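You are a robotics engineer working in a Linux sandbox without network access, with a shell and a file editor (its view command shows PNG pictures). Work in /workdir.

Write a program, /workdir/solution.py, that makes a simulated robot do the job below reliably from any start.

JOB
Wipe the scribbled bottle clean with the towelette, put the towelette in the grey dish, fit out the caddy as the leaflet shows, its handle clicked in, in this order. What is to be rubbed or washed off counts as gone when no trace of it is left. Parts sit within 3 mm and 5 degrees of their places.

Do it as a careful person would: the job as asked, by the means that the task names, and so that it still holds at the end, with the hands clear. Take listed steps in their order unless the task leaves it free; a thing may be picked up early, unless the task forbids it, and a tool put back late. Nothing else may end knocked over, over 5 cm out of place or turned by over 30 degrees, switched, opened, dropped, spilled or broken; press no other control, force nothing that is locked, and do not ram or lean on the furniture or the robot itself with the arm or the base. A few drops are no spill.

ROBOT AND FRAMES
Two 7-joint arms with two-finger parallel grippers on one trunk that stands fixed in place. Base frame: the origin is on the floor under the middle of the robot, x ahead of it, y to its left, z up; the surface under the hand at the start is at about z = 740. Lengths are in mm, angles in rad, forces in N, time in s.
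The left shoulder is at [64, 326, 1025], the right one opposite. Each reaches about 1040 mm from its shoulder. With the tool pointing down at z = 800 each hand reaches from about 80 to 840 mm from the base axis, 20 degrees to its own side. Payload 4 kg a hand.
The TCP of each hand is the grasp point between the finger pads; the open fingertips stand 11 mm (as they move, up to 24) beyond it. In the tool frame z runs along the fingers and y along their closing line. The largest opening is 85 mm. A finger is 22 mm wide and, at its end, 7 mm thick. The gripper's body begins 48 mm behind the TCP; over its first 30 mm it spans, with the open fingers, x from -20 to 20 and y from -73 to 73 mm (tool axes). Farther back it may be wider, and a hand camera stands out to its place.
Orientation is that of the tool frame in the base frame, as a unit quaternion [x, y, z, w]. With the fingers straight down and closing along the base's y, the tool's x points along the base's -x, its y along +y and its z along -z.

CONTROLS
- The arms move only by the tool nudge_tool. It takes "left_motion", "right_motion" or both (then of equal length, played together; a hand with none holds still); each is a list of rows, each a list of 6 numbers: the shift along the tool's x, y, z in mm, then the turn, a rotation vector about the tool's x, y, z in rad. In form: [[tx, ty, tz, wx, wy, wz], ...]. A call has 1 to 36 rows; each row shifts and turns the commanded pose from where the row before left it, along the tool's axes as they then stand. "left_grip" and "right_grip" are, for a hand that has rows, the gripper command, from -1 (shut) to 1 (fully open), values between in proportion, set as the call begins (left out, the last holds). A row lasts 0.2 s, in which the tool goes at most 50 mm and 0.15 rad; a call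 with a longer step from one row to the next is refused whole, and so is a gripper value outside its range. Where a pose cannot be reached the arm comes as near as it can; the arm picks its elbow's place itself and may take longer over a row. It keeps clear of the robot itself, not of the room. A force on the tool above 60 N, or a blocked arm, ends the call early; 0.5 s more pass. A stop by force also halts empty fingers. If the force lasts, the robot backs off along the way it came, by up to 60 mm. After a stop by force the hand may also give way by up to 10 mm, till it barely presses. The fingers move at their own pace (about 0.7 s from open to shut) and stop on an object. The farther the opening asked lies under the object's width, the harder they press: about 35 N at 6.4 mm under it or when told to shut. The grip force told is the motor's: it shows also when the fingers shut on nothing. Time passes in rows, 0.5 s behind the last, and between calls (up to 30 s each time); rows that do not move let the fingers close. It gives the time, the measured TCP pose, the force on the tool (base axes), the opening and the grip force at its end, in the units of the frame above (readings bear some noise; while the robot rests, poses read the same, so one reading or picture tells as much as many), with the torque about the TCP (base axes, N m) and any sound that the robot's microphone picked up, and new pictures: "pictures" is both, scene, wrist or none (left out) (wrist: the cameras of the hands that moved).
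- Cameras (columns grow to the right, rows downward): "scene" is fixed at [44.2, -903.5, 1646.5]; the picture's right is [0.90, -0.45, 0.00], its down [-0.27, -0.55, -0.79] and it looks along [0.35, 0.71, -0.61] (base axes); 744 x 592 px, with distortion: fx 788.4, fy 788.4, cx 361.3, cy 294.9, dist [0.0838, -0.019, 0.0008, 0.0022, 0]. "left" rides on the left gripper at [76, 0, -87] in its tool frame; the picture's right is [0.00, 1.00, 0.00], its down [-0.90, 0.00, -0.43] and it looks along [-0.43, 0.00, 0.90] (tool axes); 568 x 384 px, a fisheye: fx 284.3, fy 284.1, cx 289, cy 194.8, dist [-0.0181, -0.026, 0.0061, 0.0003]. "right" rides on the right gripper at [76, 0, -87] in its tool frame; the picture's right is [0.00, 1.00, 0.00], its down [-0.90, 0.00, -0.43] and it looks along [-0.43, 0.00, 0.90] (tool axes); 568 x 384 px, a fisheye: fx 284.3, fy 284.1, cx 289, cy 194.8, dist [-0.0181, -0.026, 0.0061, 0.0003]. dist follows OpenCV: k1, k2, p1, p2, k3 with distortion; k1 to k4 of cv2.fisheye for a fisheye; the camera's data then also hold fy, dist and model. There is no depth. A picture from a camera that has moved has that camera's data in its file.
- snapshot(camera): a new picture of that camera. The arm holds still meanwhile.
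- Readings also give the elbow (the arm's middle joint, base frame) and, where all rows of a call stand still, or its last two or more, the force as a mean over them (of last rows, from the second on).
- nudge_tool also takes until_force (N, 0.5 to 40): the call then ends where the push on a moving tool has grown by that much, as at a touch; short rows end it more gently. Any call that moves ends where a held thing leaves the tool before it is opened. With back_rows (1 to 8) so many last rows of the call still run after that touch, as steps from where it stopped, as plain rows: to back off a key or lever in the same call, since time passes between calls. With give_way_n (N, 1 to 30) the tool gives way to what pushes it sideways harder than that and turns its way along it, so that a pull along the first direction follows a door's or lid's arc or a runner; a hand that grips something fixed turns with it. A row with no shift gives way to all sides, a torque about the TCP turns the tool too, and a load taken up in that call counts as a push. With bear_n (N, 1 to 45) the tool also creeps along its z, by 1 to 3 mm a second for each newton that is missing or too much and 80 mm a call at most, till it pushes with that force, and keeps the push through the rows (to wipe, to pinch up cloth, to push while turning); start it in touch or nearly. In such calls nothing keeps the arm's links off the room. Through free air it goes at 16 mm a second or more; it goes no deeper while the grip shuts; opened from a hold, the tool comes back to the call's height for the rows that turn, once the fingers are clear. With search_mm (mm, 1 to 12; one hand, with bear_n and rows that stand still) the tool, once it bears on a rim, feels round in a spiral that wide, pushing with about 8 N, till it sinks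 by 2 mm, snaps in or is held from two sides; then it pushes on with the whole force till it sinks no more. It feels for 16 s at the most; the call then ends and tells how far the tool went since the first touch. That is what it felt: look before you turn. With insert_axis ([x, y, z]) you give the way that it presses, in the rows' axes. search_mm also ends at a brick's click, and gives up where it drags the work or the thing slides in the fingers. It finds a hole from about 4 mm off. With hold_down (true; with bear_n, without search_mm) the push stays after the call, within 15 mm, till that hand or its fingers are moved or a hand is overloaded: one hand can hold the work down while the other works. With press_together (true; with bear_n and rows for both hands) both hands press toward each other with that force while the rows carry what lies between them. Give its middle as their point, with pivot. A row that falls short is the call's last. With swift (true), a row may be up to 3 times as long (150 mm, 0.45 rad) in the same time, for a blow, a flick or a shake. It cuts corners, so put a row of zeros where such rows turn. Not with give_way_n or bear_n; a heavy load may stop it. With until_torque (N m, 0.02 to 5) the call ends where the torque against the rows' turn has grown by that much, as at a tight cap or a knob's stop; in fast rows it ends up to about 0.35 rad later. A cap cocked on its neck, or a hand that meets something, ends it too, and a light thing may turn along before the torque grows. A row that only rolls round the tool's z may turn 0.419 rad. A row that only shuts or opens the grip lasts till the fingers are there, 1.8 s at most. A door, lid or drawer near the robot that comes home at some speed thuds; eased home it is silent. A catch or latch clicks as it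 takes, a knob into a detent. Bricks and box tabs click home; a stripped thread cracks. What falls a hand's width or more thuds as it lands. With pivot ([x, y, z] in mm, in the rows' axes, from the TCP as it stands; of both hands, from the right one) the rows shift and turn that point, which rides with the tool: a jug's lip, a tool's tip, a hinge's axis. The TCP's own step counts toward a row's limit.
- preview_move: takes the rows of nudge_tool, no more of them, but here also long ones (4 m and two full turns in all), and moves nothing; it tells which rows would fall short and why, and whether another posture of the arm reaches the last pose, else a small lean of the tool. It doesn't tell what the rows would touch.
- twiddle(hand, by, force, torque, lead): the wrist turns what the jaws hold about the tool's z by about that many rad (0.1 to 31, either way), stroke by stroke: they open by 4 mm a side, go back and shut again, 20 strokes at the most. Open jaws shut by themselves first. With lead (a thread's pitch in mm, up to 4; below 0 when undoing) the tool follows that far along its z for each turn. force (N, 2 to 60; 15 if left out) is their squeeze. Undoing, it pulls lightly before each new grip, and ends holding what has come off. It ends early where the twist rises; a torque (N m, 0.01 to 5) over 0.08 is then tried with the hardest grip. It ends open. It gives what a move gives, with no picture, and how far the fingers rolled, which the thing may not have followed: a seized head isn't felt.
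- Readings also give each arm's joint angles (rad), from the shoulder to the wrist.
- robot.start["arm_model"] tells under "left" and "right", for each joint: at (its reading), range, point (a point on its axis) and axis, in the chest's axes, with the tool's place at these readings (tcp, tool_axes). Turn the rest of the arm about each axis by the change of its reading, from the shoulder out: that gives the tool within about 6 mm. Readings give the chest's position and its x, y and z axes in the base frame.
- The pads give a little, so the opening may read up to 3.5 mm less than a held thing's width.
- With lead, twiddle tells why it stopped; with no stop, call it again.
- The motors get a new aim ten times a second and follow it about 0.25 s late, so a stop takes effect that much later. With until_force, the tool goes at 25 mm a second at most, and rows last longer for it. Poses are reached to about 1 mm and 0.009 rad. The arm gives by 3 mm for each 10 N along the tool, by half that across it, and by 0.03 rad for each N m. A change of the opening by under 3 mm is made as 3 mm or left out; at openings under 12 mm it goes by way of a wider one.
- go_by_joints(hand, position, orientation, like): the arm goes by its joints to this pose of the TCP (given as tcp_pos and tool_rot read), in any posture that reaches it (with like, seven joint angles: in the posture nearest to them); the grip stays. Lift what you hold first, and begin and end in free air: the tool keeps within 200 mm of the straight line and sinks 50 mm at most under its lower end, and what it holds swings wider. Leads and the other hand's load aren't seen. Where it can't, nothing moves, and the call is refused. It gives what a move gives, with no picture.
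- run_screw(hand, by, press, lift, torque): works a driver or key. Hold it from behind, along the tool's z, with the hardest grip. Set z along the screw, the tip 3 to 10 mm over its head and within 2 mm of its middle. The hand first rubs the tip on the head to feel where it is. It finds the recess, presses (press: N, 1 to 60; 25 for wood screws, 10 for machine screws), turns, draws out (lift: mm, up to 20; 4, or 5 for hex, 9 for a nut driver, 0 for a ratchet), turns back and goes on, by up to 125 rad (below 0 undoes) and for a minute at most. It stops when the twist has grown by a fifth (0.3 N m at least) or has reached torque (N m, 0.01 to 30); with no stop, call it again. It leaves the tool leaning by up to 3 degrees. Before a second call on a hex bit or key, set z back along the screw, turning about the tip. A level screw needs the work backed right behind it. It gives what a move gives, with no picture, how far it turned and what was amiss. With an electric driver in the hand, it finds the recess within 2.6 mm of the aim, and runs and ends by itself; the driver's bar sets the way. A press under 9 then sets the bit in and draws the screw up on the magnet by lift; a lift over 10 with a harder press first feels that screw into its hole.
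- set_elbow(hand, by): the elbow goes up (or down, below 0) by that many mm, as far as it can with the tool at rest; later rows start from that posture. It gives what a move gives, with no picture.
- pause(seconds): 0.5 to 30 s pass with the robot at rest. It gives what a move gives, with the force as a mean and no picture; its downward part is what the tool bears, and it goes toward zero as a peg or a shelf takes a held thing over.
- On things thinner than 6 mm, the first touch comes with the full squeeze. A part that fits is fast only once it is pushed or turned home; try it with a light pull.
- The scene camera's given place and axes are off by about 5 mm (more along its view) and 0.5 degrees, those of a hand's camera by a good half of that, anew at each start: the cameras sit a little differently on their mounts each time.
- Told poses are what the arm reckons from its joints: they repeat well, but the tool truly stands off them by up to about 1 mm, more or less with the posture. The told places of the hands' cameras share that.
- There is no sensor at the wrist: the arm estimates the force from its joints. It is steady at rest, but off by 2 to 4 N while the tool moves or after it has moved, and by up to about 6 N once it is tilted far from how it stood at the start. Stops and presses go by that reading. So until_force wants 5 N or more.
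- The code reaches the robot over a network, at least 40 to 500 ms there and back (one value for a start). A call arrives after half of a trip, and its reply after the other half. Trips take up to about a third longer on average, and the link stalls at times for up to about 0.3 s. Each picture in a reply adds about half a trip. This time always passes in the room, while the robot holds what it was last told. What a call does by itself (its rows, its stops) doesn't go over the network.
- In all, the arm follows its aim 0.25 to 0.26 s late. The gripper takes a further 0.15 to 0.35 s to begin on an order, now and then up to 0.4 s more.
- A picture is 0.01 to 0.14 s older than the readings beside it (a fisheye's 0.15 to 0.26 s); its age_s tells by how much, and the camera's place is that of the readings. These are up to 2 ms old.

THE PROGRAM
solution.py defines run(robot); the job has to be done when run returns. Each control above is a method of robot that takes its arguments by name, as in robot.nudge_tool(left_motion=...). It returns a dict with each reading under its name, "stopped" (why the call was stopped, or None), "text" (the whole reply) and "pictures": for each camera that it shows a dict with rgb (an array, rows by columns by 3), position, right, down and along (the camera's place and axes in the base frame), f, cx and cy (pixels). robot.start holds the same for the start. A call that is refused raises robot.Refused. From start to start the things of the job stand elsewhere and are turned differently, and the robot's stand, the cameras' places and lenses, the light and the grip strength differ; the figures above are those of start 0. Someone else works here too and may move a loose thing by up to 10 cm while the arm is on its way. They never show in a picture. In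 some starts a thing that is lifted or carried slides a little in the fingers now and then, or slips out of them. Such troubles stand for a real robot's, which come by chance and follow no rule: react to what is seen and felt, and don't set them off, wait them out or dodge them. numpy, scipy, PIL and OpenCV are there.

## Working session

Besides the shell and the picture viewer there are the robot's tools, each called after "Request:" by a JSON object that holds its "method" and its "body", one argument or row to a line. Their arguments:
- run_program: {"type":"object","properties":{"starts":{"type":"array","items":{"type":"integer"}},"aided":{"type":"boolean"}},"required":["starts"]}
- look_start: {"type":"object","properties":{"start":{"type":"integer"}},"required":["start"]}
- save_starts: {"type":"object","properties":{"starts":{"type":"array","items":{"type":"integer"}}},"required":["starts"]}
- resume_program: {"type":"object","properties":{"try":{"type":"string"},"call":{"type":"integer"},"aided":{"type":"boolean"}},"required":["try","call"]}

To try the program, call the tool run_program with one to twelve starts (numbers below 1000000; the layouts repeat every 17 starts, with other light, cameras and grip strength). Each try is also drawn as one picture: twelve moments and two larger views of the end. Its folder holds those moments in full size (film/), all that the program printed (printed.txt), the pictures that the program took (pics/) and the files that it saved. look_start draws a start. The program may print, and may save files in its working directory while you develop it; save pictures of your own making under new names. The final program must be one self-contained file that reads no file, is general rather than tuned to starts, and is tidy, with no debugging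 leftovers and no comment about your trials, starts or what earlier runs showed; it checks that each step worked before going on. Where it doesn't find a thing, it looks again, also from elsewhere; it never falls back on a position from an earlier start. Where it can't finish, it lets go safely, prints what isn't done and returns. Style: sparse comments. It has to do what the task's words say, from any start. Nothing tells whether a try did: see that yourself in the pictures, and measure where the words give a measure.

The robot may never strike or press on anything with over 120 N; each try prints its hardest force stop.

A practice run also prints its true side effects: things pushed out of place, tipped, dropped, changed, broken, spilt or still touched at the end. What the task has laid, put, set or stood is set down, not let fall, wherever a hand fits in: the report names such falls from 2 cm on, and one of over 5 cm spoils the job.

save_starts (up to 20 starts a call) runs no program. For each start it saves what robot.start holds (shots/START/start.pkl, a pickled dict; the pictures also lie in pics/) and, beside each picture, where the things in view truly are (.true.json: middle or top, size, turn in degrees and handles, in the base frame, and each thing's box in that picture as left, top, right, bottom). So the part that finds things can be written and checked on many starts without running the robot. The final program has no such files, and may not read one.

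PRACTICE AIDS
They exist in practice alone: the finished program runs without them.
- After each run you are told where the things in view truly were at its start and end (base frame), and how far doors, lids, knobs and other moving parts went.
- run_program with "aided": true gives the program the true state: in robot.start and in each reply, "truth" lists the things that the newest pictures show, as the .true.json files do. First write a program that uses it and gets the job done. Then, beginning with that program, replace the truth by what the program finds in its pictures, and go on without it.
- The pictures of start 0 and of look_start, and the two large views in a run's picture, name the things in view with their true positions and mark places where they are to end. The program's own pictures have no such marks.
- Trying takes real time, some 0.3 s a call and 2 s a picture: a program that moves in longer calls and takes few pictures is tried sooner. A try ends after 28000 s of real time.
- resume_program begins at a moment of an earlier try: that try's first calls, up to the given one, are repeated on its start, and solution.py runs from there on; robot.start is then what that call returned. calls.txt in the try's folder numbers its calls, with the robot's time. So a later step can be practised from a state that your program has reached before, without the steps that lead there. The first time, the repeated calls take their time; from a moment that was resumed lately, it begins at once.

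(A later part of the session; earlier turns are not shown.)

```bash
cd /workdir/dev && cat > t/endcheck2.py <<'E'
import math, numpy as np
# caddy; conditioner, oil, foam, tube, deo, talc; long, short, short; handle   (x, y, yaw) from the end truth
R={
186:[(603,5,64),(669,58,-116),(636,-9,-116),(600,-78,64),(605,91,-116),(572,21,64),(539,-48,-7),(603,5,-116),(620,40,-26),(587,-28,-26),(603,5,-116)],
187:[(578,38,-87),(609,115,-86),(613,39,-88),(616,-37,-88),(538,111,-88),(543,36,93),(546,-41,-55),(578,38,-87),(576,76,3),(579,0,3),(578,38,-87)],
188:[(633,-87,92),(667,-9,90),(669,-86,-83),(671,-162,92),(596,-11,91),(598,-87,-89),(600,-164,-100),(633,-87,-88),(632,-48,2),(634,-124,-178),(633,-87,-88)],
189:[(661,95,-83),(687,176,-84),(695,98,-82),(704,22,-84),(617,166,-85),(627,90,96),(635,15,-72),(661,95,-83),(657,132,6),(666,57,6),(661,95,-83)],
190:[(580,86,90),(615,161,-90),(616,87,-89),(615,10,90),(544,162,89),(544,86,-90),(545,11,6),(580,86,-90),(580,125,0),(581,48,0),(580,86,-90)],
191:[(589,-142,-174),(668,-169,-174),(593,-177,-174),(517,-186,6),(661,-99,6),(586,-106,8),(511,-115,-174),(589,-142,-174),(627,-138,-84),(551,-146,-84),(589,-142,-174)],
192:[(554,111,-88),(586,189,-88),(590,112,-86),(593,36,-87),(516,186,92),(518,110,-88),(522,35,106),(554,111,-88),(553,149,2),(556,73,2),(554,111,-88)],
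193:[(577,53,-98),(623,124,-98),(612,47,-98),(600,-27,-98),(554,134,82),(542,58,-98),(532,-17,-12),(577,53,-98),(582,91,-8),(572,16,-8),(577,53,-98)],
194:[(516,103,-97),(560,175,-97),(552,98,-96),(543,23,82),(490,183,82),(481,106,82),(473,31,150),(516,103,-97),(521,141,-7),(511,66,-7),(516,103,-97)],
195:[(674,156,-86),(704,235,-86),(710,159,-87),(714,82,-86),(633,229,94),(640,153,94),(644,78,19),(674,156,-86),(671,194,4),(677,118,4),(674,156,-86)],
196:[(638,27,92),(671,105,-88),(673,29,-89),(675,-49,-87),(599,101,-88),(602,25,-89),(605,-50,-162),(638,27,-88),(636,65,2),(639,-11,2),(638,27,-88)],
197:[(669,-9,-87),(700,67,93),(705,-7,-87),(709,-83,92),(629,64,92),(634,-12,-88),(638,-89,-149),(669,-9,-87),(668,29,3),(671,-47,-177),(669,-9,-87)]}
P=[(x,y,0) for y in (35.2,-35.2) for x in (-76.3,0,76.3)]+[(0,0,0),(-38,0,90),(38,0,90),(0,0,0)]
N='co oi fo tu de ta lo s1 s2 ha'.split()
for k,(c,*T) in R.items():
    a=c[2] if c[2]<0 else c[2]-180; r=math.radians(a); M=np.array([[math.cos(r),math.sin(r)],[-math.sin(r),math.cos(r)]]); s=''
    for n,t,p in zip(N,T,P):
        per=360 if n=='oi' else 180
        s+=f' {n} {np.linalg.norm(M@(np.array(t[:2])-c[:2])-p[:2]):.1f}/'+('-' if n=='ta' else f'{(t[2]-a-p[2]+per/2)%per-per/2:.0f}')
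    print(k,s)
E
python3 t/endcheck2.py; python3 t/faces2.py 028; cmp final_v2.py ../solution.py && echo same
```

```text
186  co 0.9/0 oi 2.0/0 fo 1.6/0 tu 2.0/0 de 0.9/0 ta 1.1/- lo 0.0/0 s1 0.9/0 s2 1.3/0 ha 0.0/0
187  co 1.0/1 oi 0.9/-1 fo 1.3/-1 tu 1.6/-1 de 0.2/0 ta 1.3/- lo 0.0/0 s1 0.1/0 s2 1.0/0 ha 0.0/0
188  co 1.6/-2 oi 0.9/5 fo 0.2/0 tu 1.3/-1 de 1.2/-1 ta 0.7/- lo 0.0/0 s1 1.1/0 s2 1.0/0 ha 0.0/0
189  co 1.0/-1 oi 1.6/1 fo 2.0/-1 tu 0.5/-2 de 1.2/-1 ta 0.4/- lo 0.0/0 s1 1.0/-1 s2 0.5/-1 ha 0.0/0
190  co 1.3/0 oi 1.3/1 fo 0.4/0 tu 0.9/-1 de 0.8/0 ta 1.3/- lo 0.0/0 s1 1.0/0 s2 1.0/0 ha 0.0/0
191  co 0.6/0 oi 0.3/0 fo 1.0/0 tu 0.2/0 de 1.2/2 ta 1.6/- lo 0.0/0 s1 0.2/0 s2 0.2/0 ha 0.0/0
192  co 0.7/0 oi 0.9/2 fo 1.2/1 tu 0.2/0 de 0.9/0 ta 1.6/- lo 0.0/0 s1 0.3/0 s2 0.7/0 ha 0.0/0
193  co 0.6/0 oi 1.1/0 fo 1.3/0 tu 1.4/0 de 0.2/0 ta 0.8/- lo 0.0/0 s1 0.5/0 s2 0.7/0 ha 0.0/0
194  co 0.6/0 oi 1.3/1 fo 1.4/-1 tu 0.4/-1 de 1.3/-1 ta 1.4/- lo 0.0/0 s1 0.5/0 s2 0.8/0 ha 0.0/0
195  co 0.5/0 oi 1.0/-1 fo 0.6/0 tu 0.9/0 de 1.2/0 ta 0.6/- lo 0.0/0 s1 0.4/0 s2 0.4/0 ha 0.0/0
196  co 0.7/0 oi 0.8/-1 fo 1.3/1 tu 1.5/0 de 1.1/-1 ta 0.7/- lo 0.0/0 s1 0.7/0 s2 0.3/0 ha 0.0/0
197  co 2.0/0 oi 0.9/0 fo 0.9/-1 tu 1.6/-1 de 1.2/-1 ta 2.0/- lo 0.0/0 s1 1.0/0 s2 0.1/0 ha 0.0/0
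186 ['056', '059', '072', '085', '088'] ['029', '056', '059', '072', '085', '088']
187 ['080', '083'] ['041', '073', '080', '083', '095', '108', '120', '131', '135', '140']
188 ['067', '070', '084', '096', '099'] ['067', '070', '084', '096', '099']
189 ['053', '056', '069', '082', '084'] ['028', '053', '056', '069', '082', '084']
190 ['053', '056', '070', '082', '086'] ['053', '056', '070', '082', '086']
191 ['055', '058', '073', '088', '092'] ['028', '055', '058', '073', '088', '092']
192 ['068', '081', '083'] ['052', '055', '068', '081', '083']
193 ['052', '055', '069', '082', '088'] ['028', '052', '055', '069', '082', '088', '177']
194 ['052', '055', '068', '081', '085'] ['052', '055', '068', '081', '085']
195 ['070', '083', '085'] ['053', '057', '070', '083', '085']
196 ['058', '061', '074', '086', '090'] ['028', '058', '061', '074', '086', '090']
197 ['055', '058', '073', '088', '090'] ['028', '055', '058', '073', '088', '090']
same
```

View /tmp/face.png

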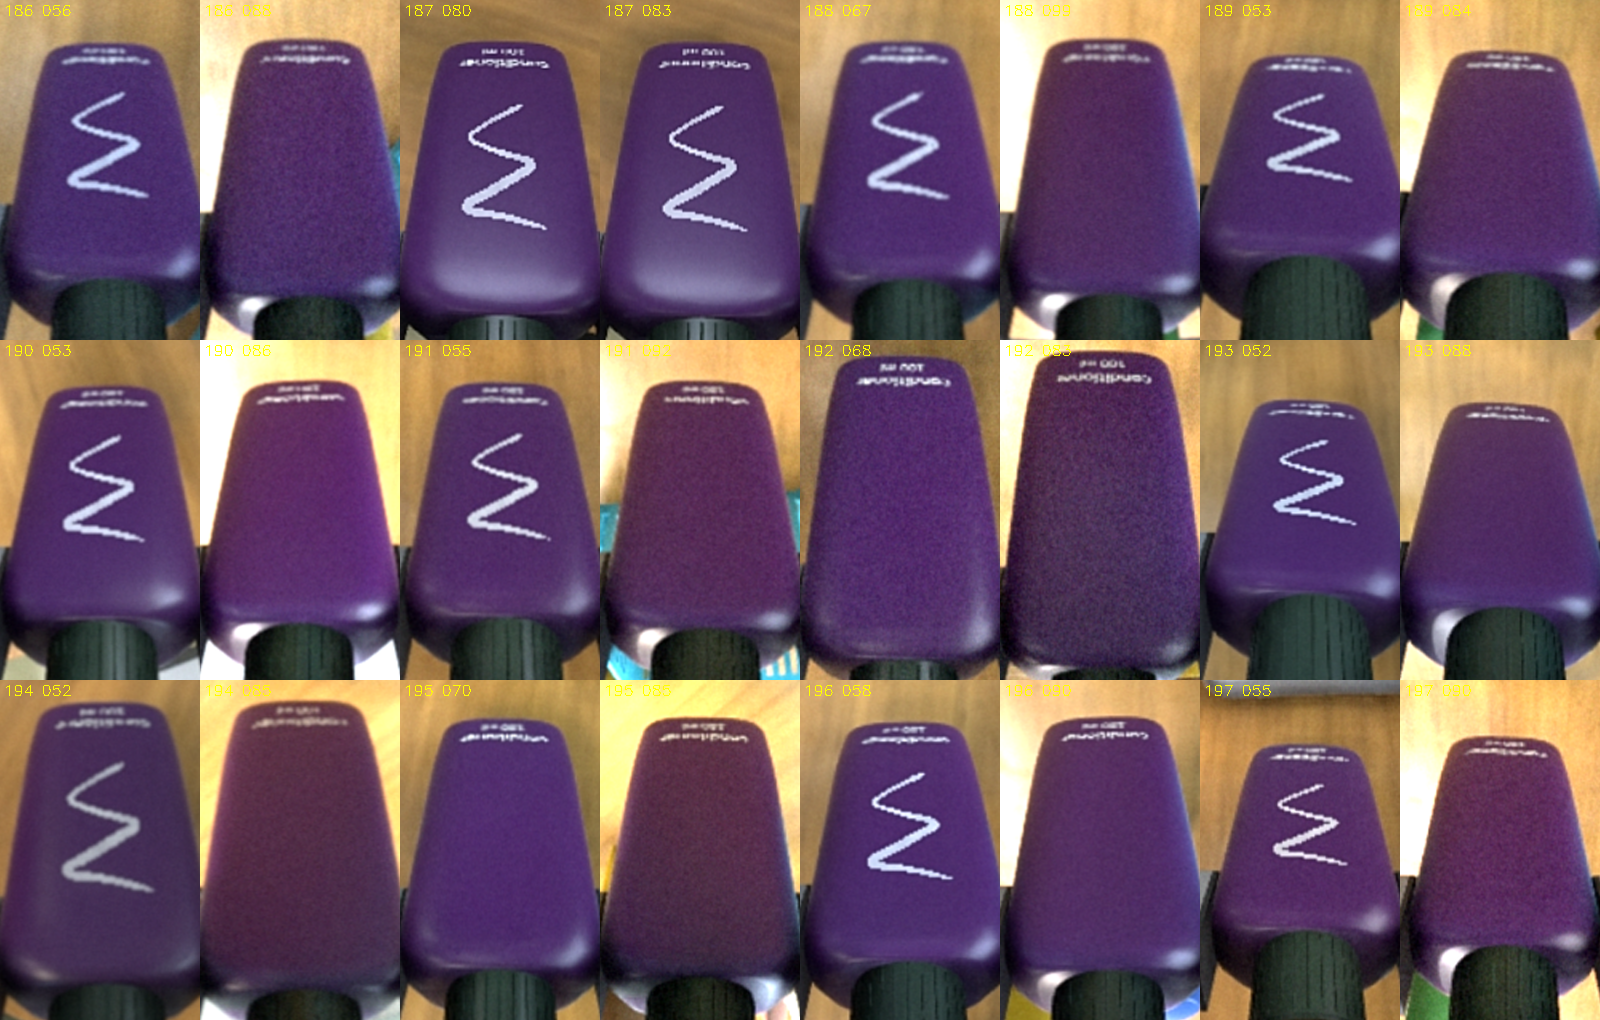

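View /tmp/ends.png

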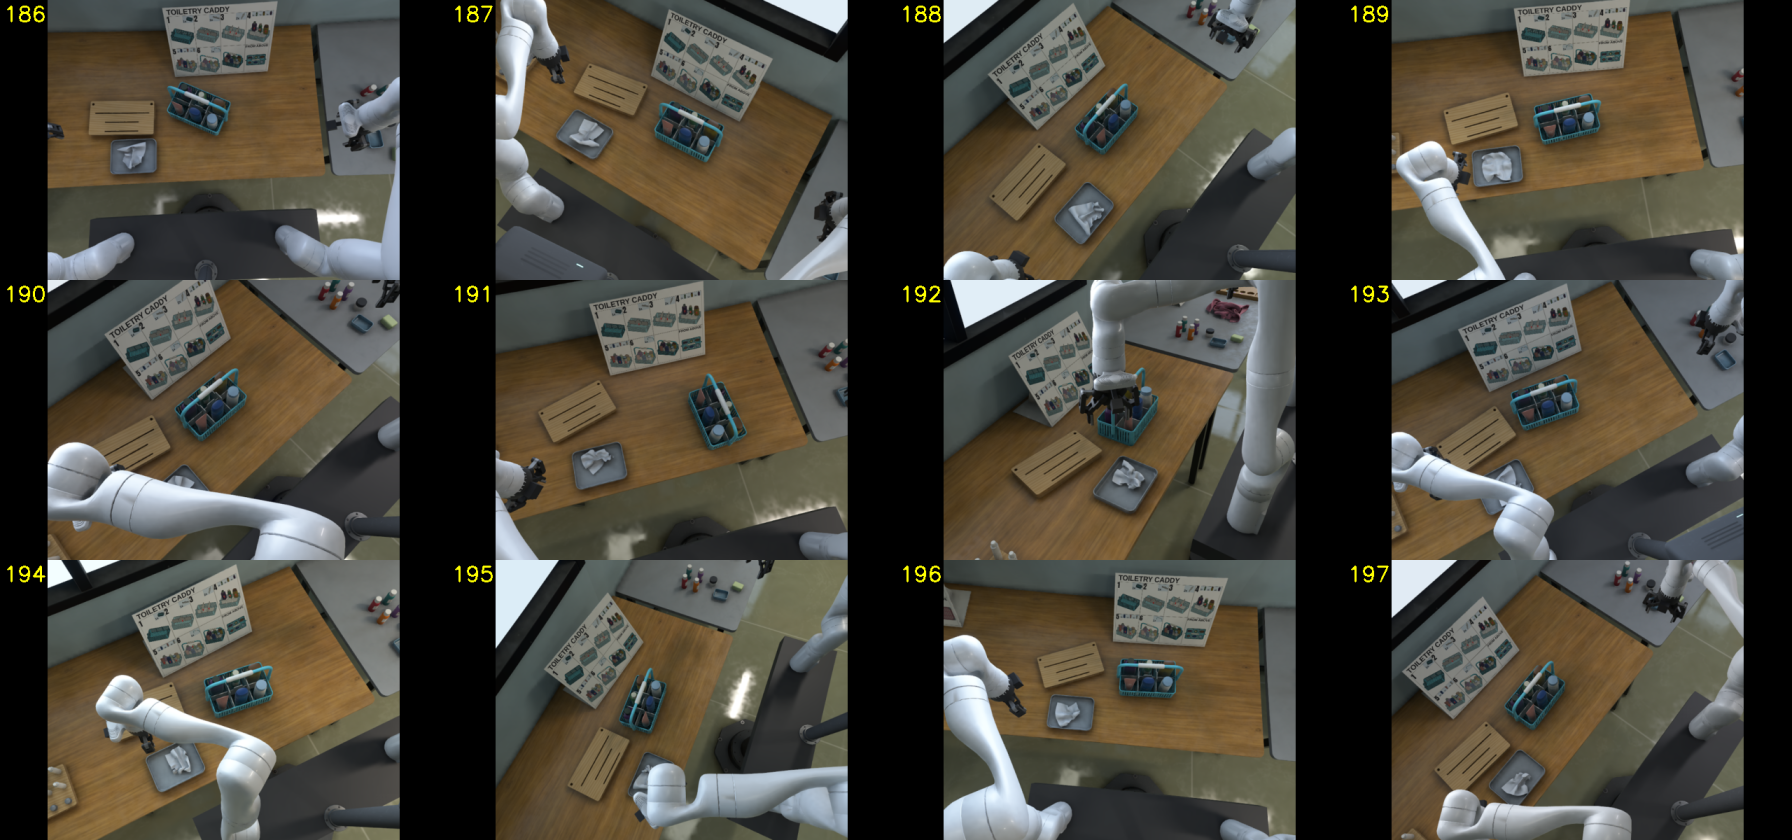

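```bash
cd /workdir/dev && cat src/70_fitting.py; grep -n "def read_label" -A45 src/*.py | cut -d- -f3- | head -70; cat t/strip.py
```

```text
# ---------------------------------------------------------------- fitting out the caddy

HANDLE_LIFT = LUG_TOP - HANDLE_SEAT + 9
MOST_NUDGES = 8


class Fitter(Wiper):
    """Fits out the caddy in the leaflet's order: dividers, back row, front row, handle."""

    def __init__(self, robot):
        super().__init__(robot)
        self.order = [*self.dividers, *self.bottles, self.handle]
        self.tries = dict.fromkeys(self.order, 0)
        self.reviewed = self.clicked = False

    def lay_out(self):
        """The places in the caddy's frame, with the front row toward the robot."""
        front = np.eye(4) if self.caddy.pose[:2, 1] @ self.caddy.pose[:2, 3] > 0 else FLIP
        places = [shift(0, 0, CADDY_FLOOR), *(upright(x, 0, CADDY_FLOOR, math.pi / 2) for x in (38, -38)),
                  *(shift(x, y, CADDY_FLOOR) for y in (35.2, -35.2) for x in (-76.3, 0, 76.3)),
                  shift(0, 0, HANDLE_SEAT)]
        for thing, place in zip(self.order, places):
            turns = 1 if thing is self.oil else 16 if thing.round else 2
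            self.places[thing] = [front @ place @ turn(0, 0, 2 * math.pi * k / turns) for k in range(turns)]

    def sits_well(self, thing, share=1.0):
        """The limits widen toward those of the job with every try, and in the end the compartment has to do."""
        distance, angle = self.misfit(thing)
        share = min(share * (1 + 0.07 * max(self.tries[thing] - 1, 0)), max(share, 1.45))
        near_enough = self.tries[thing] >= MOST_NUDGES and self.nearly_placed(thing)
        return near_enough or distance < 1.85 * share and angle < 0.052 * share

    def read_label(self, thing):
        """Turns the model of the hair oil so that its label is where the pictures show it."""
        angles = np.radians(np.arange(0, 360, 2))
        normals = np.c_[np.sin(angles), -np.cos(angles), 0 * angles]
        band = 19 * normals + np.arange(42, 70, 2)[:, None, None] * UP
        label = np.where(np.abs(wrap(angles[:, None] - angles)) < math.radians(55), 1, -1)

        def turned(views):
            votes = np.zeros(len(angles))
            for sight in self.sights(thing, views):
                square = sight.skin(thing.pose, band, normals)[1]
                chances = View.match[sight.view.code(*sight.view.project(carry(thing.pose, band))[:2])]
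                votes += (np.maximum(square - 0.15, 0) * (chances[..., CREAM] - chances[..., GREEN])).sum(0)
            angle = wrap(angles[ndimage.gaussian_filter1d(label @ votes, 1.5, mode='wrap').argmax()])
            thing.pose = thing.pose @ turn(0, 0, angle)
            return abs(angle)

        turned(self.views_of(thing))
        views = []
        for _ in range(3):
            points = carry(thing.pose, [(0, -21, 45), (-17, -13, 55), (17, -13, 55), (0, -21, 70)])
            views.append(self.peek(points, 190, (0.5, 0.75, 1.0), yaw_of(thing.pose) - math.pi / 2))
            self.track(thing)
            if turned(views) < 0.6:
                break
        pose = self.adjust([(self.sights(thing, views[-1:]), thing.pose, thing.pivot, STANDING)], (4, 3, 2, 2))[0]
        thing.pose, thing.front_known = thing.pose @ turn(0, 0, yaw_of(inverse(thing.pose) @ pose)), True

    def next_thing(self):
        """What is in a hand or astray in the caddy comes first."""
        open_ = [thing for thing in self.order if thing not in self.fitted]
        urgent = [thing for thing in open_ if self.holder(thing)]
        urgent += [thing for thing in open_[::-1] if thing not in self.waiting and self.over_caddy(thing)]
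        return (urgent + open_ + [None])[0]

    def fit_out(self):
        """One move toward the finished caddy; tells whether it is finished."""
        thing = self.next_thing()
        if thing is None:
            return self.finish()
        held = self.holder(thing)
        if self.tries[thing] > 11:
            raise GiveUp(f'the {thing.name} does not get into its place')
        close = self.nearly_placed(thing) or self.over_caddy(thing) and self.sits_well(thing, 3)
        if close and not held and (thing.front_known or thing is not self.oil) and self.inspect(thing):
            return False
        if thing is self.oil and not thing.front_known:
            if held or tilt_of(thing.pose) > 0.1 or self.over_caddy(thing):
                self.stand_up(thing)
            else:
                self.read_label(thing)
        elif thing is self.handle and not held and not self.reviewed:
            self.review()
        elif self.clicked and self.nearly_placed(thing) and not held and not self.can_nudge(thing):
            self.fitted.append(thing)
        else:
            places = [self.nearest_place(thing)] if self.nearly_placed(thing) else self.places[thing]
            goals = [(self.caddy.pose @ place, 0.0) for place in places]
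            move = self.plan(thing, goals, self.hovering(thing), SEAT)
            place = inverse(self.caddy.pose) @ move[3]
            hand = self.advance(thing, move)
            if hand:
                (self.seat_handle if thing is self.handle else self.seat)(hand, place)
        return False

    def can_nudge(self, thing):
        source, goal = self.source(thing), (self.caddy.pose @ self.nearest_place(thing), 0.0)
        return np.isfinite(link(source, self.targets(source, [goal], NUDGE_LIFT, SEAT))[0])

    def finish(self):
        """With everything in: has the handle click, and sees that this has not shaken anything out of place."""
        if not self.clicked:
            self.press_handle()
        elif not self.reviewed:
            self.review()
        else:
            for thing in self.bottles:
                distance, angle = self.misfit(thing)
                if distance > 3 or angle > math.radians(5):
                    raise GiveUp(f'the {thing.name} is {distance:.1f} mm and {math.degrees(angle):.0f} degrees off')
            return True
        return False

    def hovering(self, thing):
        """How high over its place a thing is brought."""
        if thing is self.handle:
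            return HANDLE_LIFT + 6
        if self.nearly_placed(thing):
            return NUDGE_LIFT
        return CADDY_LIFT + (SLIDE if thing in self.bottles else SLIDE / 3)

    def inspect(self, thing):
        """Measures a thing in the caddy from two new sides, and counts it as fitted if it sits well."""
        views = []
        for _ in range(2):
            top = carry(thing.pose, thing.middle * (1, 1, 1.8))
            views.append(self.peek(top, 210, (1.2, 0.95), unlike=views, ignore=(thing,)))
        self.gauge([thing], 2)
        if self.sits_well(thing, 1.25 if self.clicked else 1):
            self.fitted.append(thing)
        return thing in self.fitted

    def review(self):
        """Measures all the toiletries once more, and reopens those that no longer sit well.

        From the long sides the handle would hide a row, so with it the caddy is seen from its ends.
        """
        points = np.vstack([carry(thing.pose, np.outer((1.2, 1.9), thing.middle)) for thing in self.bottles])
        views = []
        for end in (0, math.pi):
            side = yaw_of(self.caddy.pose) + end if self.handle in self.fitted else None
            views.append(self.peek(points, 230, (1.25, 1.1), side, views, self.order[:-1]))
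        self.gauge(self.bottles, 2)
        for thing in self.bottles:
            if not self.sits_well(thing, 1.3 if self.clicked else 1.1):
                self.fitted.remove(thing)
        self.reviewed = True

    def seat(self, hand, place):
        """Lowers a divider into its channels or a toiletry into its compartment."""
        thing, height = hand.load, self.hovering(hand.load)
        self.tries[thing] += 1
        self.reviewed = False
        if height == NUDGE_LIFT:
            pose = self.caddy.pose @ place
        else:
            pose, height = self.hover(hand, place, height, self.caddy), 73.0 if thing in self.dividers else 7.0
        if not hand.line(raised(pose, height) @ hand.grasp, speed=0.3, until_force=7):
            hand.settle(raised(pose, height) @ hand.grasp, 0.6, 0.005, 3)
        hand.insist()
        high = self.lower(hand, pose, 5 if thing in self.dividers else 18, 6)
        if thing in self.dividers and 1.2 < high < 55:
            hand.send([hand.aim] * (5 if high < 4 else 12), bear_n=12 if high < 4 else 18)
            high = (hand.at @ inverse(hand.grasp))[2, 3] - pose[2, 3]
        if high > (14 if thing in self.dividers else 24):
            hand.hold.failures += 0.5
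            hand.wary = True
            hand.move(raised(pose, CADDY_LIFT) @ hand.grasp, speed=0.4)
            self.doubt(self.caddy, self.count)
            raise Trouble(f'the {thing.name} did not go in')
        thing.moved(pose, self.count, IN_CADDY if thing in self.dividers else STANDING)
        self.release(hand)
        if thing in self.dividers and high < 1.8:
            self.fitted.append(thing)
        self.observe(hand)
        self.track(self.caddy, 1)

    def sight_pins(self, hand):
        """The other hand's camera measures how the handle's pins stand over the lugs."""
        caddy, views = self.caddy, []
        near = caddy.pose if (hand.other.rest[:3, 3] - caddy.centre) @ caddy.pose[:3, 0] > 0 else caddy.pose @ FLIP
        hand.busy = True
        self.observe(hand)
        for x, side in ((-124.5, None), (124.5, yaw_of(near) + 0.75), (124.5, yaw_of(near) - 0.75)):
            points = carry(near, [(x, 0, LUG_TOP + dz) for dz in (2, 15, 30)])
            with contextlib.suppress(NoWay):
                views.append(self.peek(points, 180, (0.55, 0.8, 1.05), side, views, (self.handle,)))
        self.track(caddy, 1 + len(views), 1 + len(views))
        self.check_grasp(hand)
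        hand.busy = False

    def seat_handle(self, hand, place):
        """Guides the pins into the lugs and presses them home."""
        handle, caddy = self.handle, self.caddy
        self.tries[handle] += 1
        pose = self.hover(hand, place, self.hovering(handle), caddy)
        hand.settle(raised(pose, HANDLE_LIFT) @ hand.grasp)
        self.sight_pins(hand)
        pose = caddy.pose @ place
        hand.line(raised(pose, HANDLE_LIFT - 4) @ hand.grasp, speed=0.3)
        hand.settle(raised(pose, HANDLE_LIFT - 4) @ hand.grasp, 0.45, 0.004, 6)
        high, self.sounds, self.reviewed = self.lower(hand, pose, 4, 8), [], False
        for rows, options in ((10, {}), (3, {'search_mm': 4})):
            if 12 < high < 22:
                hand.send([hand.aim] * rows, bear_n=10, insert_axis=(-hand.aim[2, :3]).tolist(), **options)
                hand.aim = hand.at
                high = (hand.at @ inverse(hand.grasp))[2, 3] - pose[2, 3]
        if high > 9:
            hand.hold.failures += 0.3
            hand.move(raised(pose, HANDLE_LIFT + 6) @ hand.grasp, speed=0.4)
            raise Trouble('the handle did not go in')
        for force in (20, 30):
            if not self.heard_click():
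                hand.send([hand.aim] * 7, bear_n=force, insert_axis=(-hand.aim[2, :3]).tolist())
        self.clicked = self.heard_click()
        handle.moved(pose, self.count, IN_CADDY)
        self.fitted.append(handle)
        self.release(hand)

    def heard_click(self):
        return any(word in sound for sound in self.sounds for word in ('snap', 'click'))

    def press_handle(self):
        """Presses on the bar with shut fingertips until the handle clicks."""
        handle = self.handle
        self.fitted.remove(handle)
        if not self.inspect(handle):
            return
        self.sounds, self.reviewed = [], False
        for x in (0, 75, -75):
            top = carry(handle.pose, (x, 0, 138.5))
            options = [(hand, hanging(top, yaw_of(handle.pose) + yaw, lean * handle.pose[:3, 0])
                        @ shift(0, 0, -tip_reach(0)))
                       for lean in (0, 0.15, -0.15) for hand in self.hands for yaw in (math.pi / 2, -math.pi / 2)]
            hand, tool = max(options, key=lambda option: min(option[0].slack(raised(option[1], 30)[None])[0], 0.15))
            hand.travel(raised(tool, 30), 0.0)
            hand.line(raised(tool, -6), speed=0.3, until_force=6)
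            for force in (35, 45):
                if not self.heard_click():
                    hand.send([hand.aim] * 8, bear_n=force, insert_axis=(-hand.aim[2, :3]).tolist())
            hand.move(raised(tool, 45), speed=0.5)
            if self.heard_click():
                self.clicked = True
                return
        raise GiveUp('the handle was not heard to click in')
src/70_fitting.py:35:    def read_label(self, thing):
        """Turns the model of the hair oil so that its label is where the pictures show it."""
        angles = np.radians(np.arange(0, 360, 2))
        normals = np.c_[np.sin(angles), -np.cos(angles), 0 * angles]
        band = 19 * normals + np.arange(42, 70, 2)[:, None, None] * UP
        label = np.where(np.abs(wrap(angles[:, None] - angles)) < math.radians(55), 1, -1)

        def turned(views):
            votes = np.zeros(len(angles))
            for sight in self.sights(thing, views):
                square = sight.skin(thing.pose, band, normals)[1]
                chances = View.match[sight.view.code(*sight.view.project(carry(thing.pose, band))[:2])]
                votes += (np.maximum(square - 0.15, 0) * (chances[..., CREAM] - chances[..., GREEN])).sum(0)
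            angle = wrap(angles[ndimage.gaussian_filter1d(label @ votes, 1.5, mode='wrap').argmax()])
            thing.pose = thing.pose @ turn(0, 0, angle)
            return abs(angle)

        turned(self.views_of(thing))
        views = []
        for _ in range(3):
            points = carry(thing.pose, [(0, -21, 45), (-17, -13, 55), (17, -13, 55), (0, -21, 70)])
            views.append(self.peek(points, 190, (0.5, 0.75, 1.0), yaw_of(thing.pose) - math.pi / 2))
            self.track(thing)
            if turned(views) < 0.6:
                break
        pose = self.adjust([(self.sights(thing, views[-1:]), thing.pose, thing.pivot, STANDING)], (4, 3, 2, 2))[0]
        thing.pose, thing.front_known = thing.pose @ turn(0, 0, yaw_of(inverse(thing.pose) @ pose)), True

    def next_thing(self):
        """What is in a hand or astray in the caddy comes first."""
        open_ = [thing for thing in self.order if thing not in self.fitted]
        urgent = [thing for thing in open_ if self.holder(thing)]
        urgent += [thing for thing in open_[::-1] if thing not in self.waiting and self.over_caddy(thing)]
        return (urgent + open_ + [None])[0]

    def fit_out(self):
        """One move toward the finished caddy; tells whether it is finished."""
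        thing = self.next_thing()
        if thing is None:
            return self.finish()
        held = self.holder(thing)
        if self.tries[thing] > 11:
            raise GiveUp(f'the {thing.name} does not get into its place')
        close = self.nearly_placed(thing) or self.over_caddy(thing) and self.sits_well(thing, 3)
        if close and not held and (thing.front_known or thing is not self.oil) and self.inspect(thing):
            return False
import sys,glob,os,cv2,numpy as np
d,a,b,out=sys.argv[1],int(sys.argv[2]),int(sys.argv[3]),sys.argv[4]
fs=[f for f in sorted(glob.glob(f'/workdir/runs/{d}/pics/*.png')) if a<=int(os.path.basename(f)[:3])<=b and 'scene' not in f]
T=[]
for f in fs:
    im=cv2.resize(np.clip(cv2.imread(f)*1.25,0,255).astype(np.uint8),(284,192),interpolation=cv2.INTER_AREA); cv2.putText(im,os.path.basename(f)[:5],(3,14),0,.5,(0,255,255)); T.append(im)
T+=[np.zeros_like(T[0])]*(-len(T)%7)
cv2.imwrite(out,np.vstack([np.hstack(T[i:i+7]) for i in range(0,len(T),7)]))
```

```bash
cd /workdir && python3 - <<'E'
import cv2,numpy as np
T=[]
for n in ('083','095','108','120','131','135'):
    im=cv2.imread(f'runs/028_start187/pics/{n}_right.png'); im=np.clip(im*1.3,0,255).astype(np.uint8); cv2.putText(im,n,(3,18),0,.7,(0,255,255),2); T.append(im)
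cv2.imwrite('/tmp/187.png',np.vstack([np.hstack(T[:3]),np.hstack(T[3:])]))
E
ls runs/028_start192/film; tail -5 runs/028_start192/calls.txt; for s in 188 194; do ls runs/028_start$s/pics | grep -v json | tr '\n' ' '; echo; done
```

```text
00_0s.png
01_44s.png
02_84s.png
03_109s.png
04_139s.png
05_181s.png
06_238s.png
07_302s.png
08_379s.png
09_471s.png
10_582s.png
11_706s.png
306 692.3 s nudge_tool
307 697.7 s nudge_tool
308 698.7 s nudge_tool
309 700.6 s nudge_tool
310 705.6 s nudge_tool
000_left.png 000_right.png 000_scene.png 005_right.png 008_right.png 011_right.png 013_right.png 018_left.png 020_left.png 023_left.png 025_left.png 028_right.png 031_right.png 039_right.png 045_right.png 048_left.png 058_right.png 067_right.png 070_right.png 084_right.png 096_right.png 099_right.png 104_right.png 106_left.png 114_left.png 117_left.png 125_left.png 135_left.png 137_left.png 145_left.png 155_left.png 157_left.png 166_left.png 176_left.png 178_right.png 188_right.png 194_right.png 197_right.png 199_right.png 201_right.png 203_right.png 205_right.png 215_right.png 217_right.png 220_right.png 222_right.png 229_right.png 238_right.png 240_right.png 242_right.png 245_right.png 251_right.png 257_right.png 260_right.png 262_right.png 264_right.png 273_right.png 275_left.png 286_right.png 288_right.png 290_right.png 292_right.png 298_right.png 305_right.png 307_right.png 309_right.png 311_right.png 320_right.png 329_right.png 331_right.png 333_right.png 335_right.png 337_right.png 339_right.png 342_right.png 344_right.png 353_right.png 355_right.png 357_right.png 359_right.png 361_right.png 364_left.png 371_left.png 377_left.png 379_right.png 383_right.png 398_left.png 401_right.png 
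000_left.png 000_right.png 000_scene.png 005_right.png 008_right.png 011_right.png 013_right.png 018_left.png 020_left.png 023_left.png 025_left.png 028_left.png 031_left.png 044_right.png 052_right.png 055_right.png 068_right.png 081_right.png 085_right.png 091_right.png 093_left.png 101_left.png 103_left.png 110_left.png 117_left.png 119_left.png 127_left.png 137_left.png 139_left.png 148_left.png 159_left.png 161_left.png 163_left.png 165_right.png 174_right.png 184_right.png 187_right.png 190_right.png 192_right.png 196_left.png 206_left.png 216_left.png 218_left.png 220_left.png 222_left.png 230_left.png 239_left.png 242_left.png 244_left.png 246_left.png 259_left.png 262_left.png 264_left.png 266_left.png 273_left.png 276_right.png 284_left.png 286_left.png 288_left.png 291_left.png 299_left.png 302_right.png 306_left.png 312_left.png 321_left.png 323_left.png 326_left.png 328_right.png 335_right.png 345_right.png 347_right.png 349_right.png 351_right.png 353_right.png 355_left.png 364_left.png 368_left.png 370_right.png 373_right.png 384_left.png 387_left.png 
```

View /tmp/187.png

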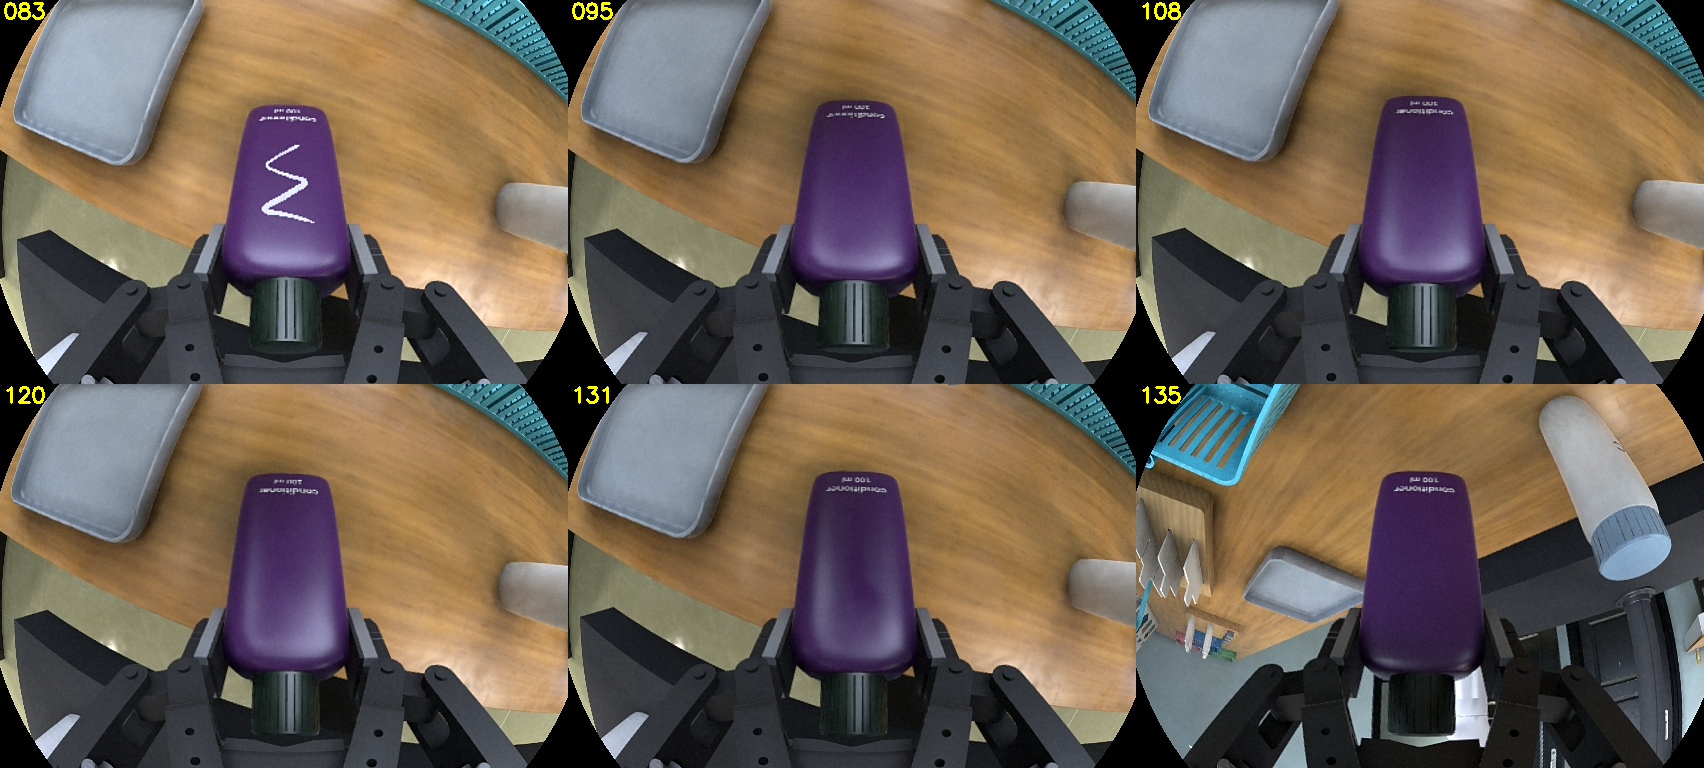

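View /workdir/runs/028_start192/film.png

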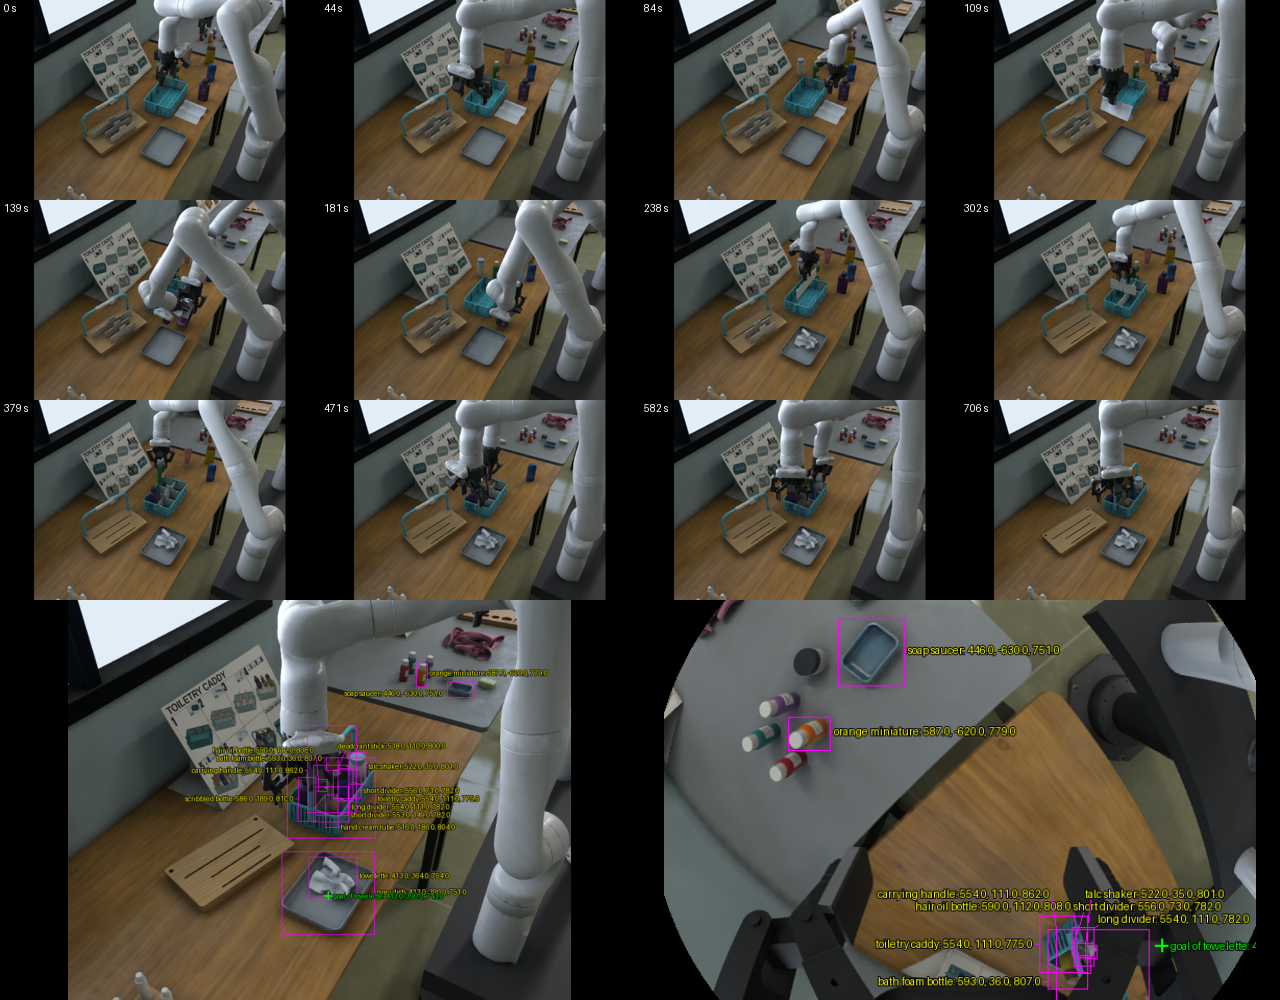

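```bash
cd /workdir/dev && python3 t/strip.py 028_start188 176 402 /tmp/s188.png && python3 t/strip.py 028_start194 100 390 /tmp/s194.png
```

```text
(no output)
```

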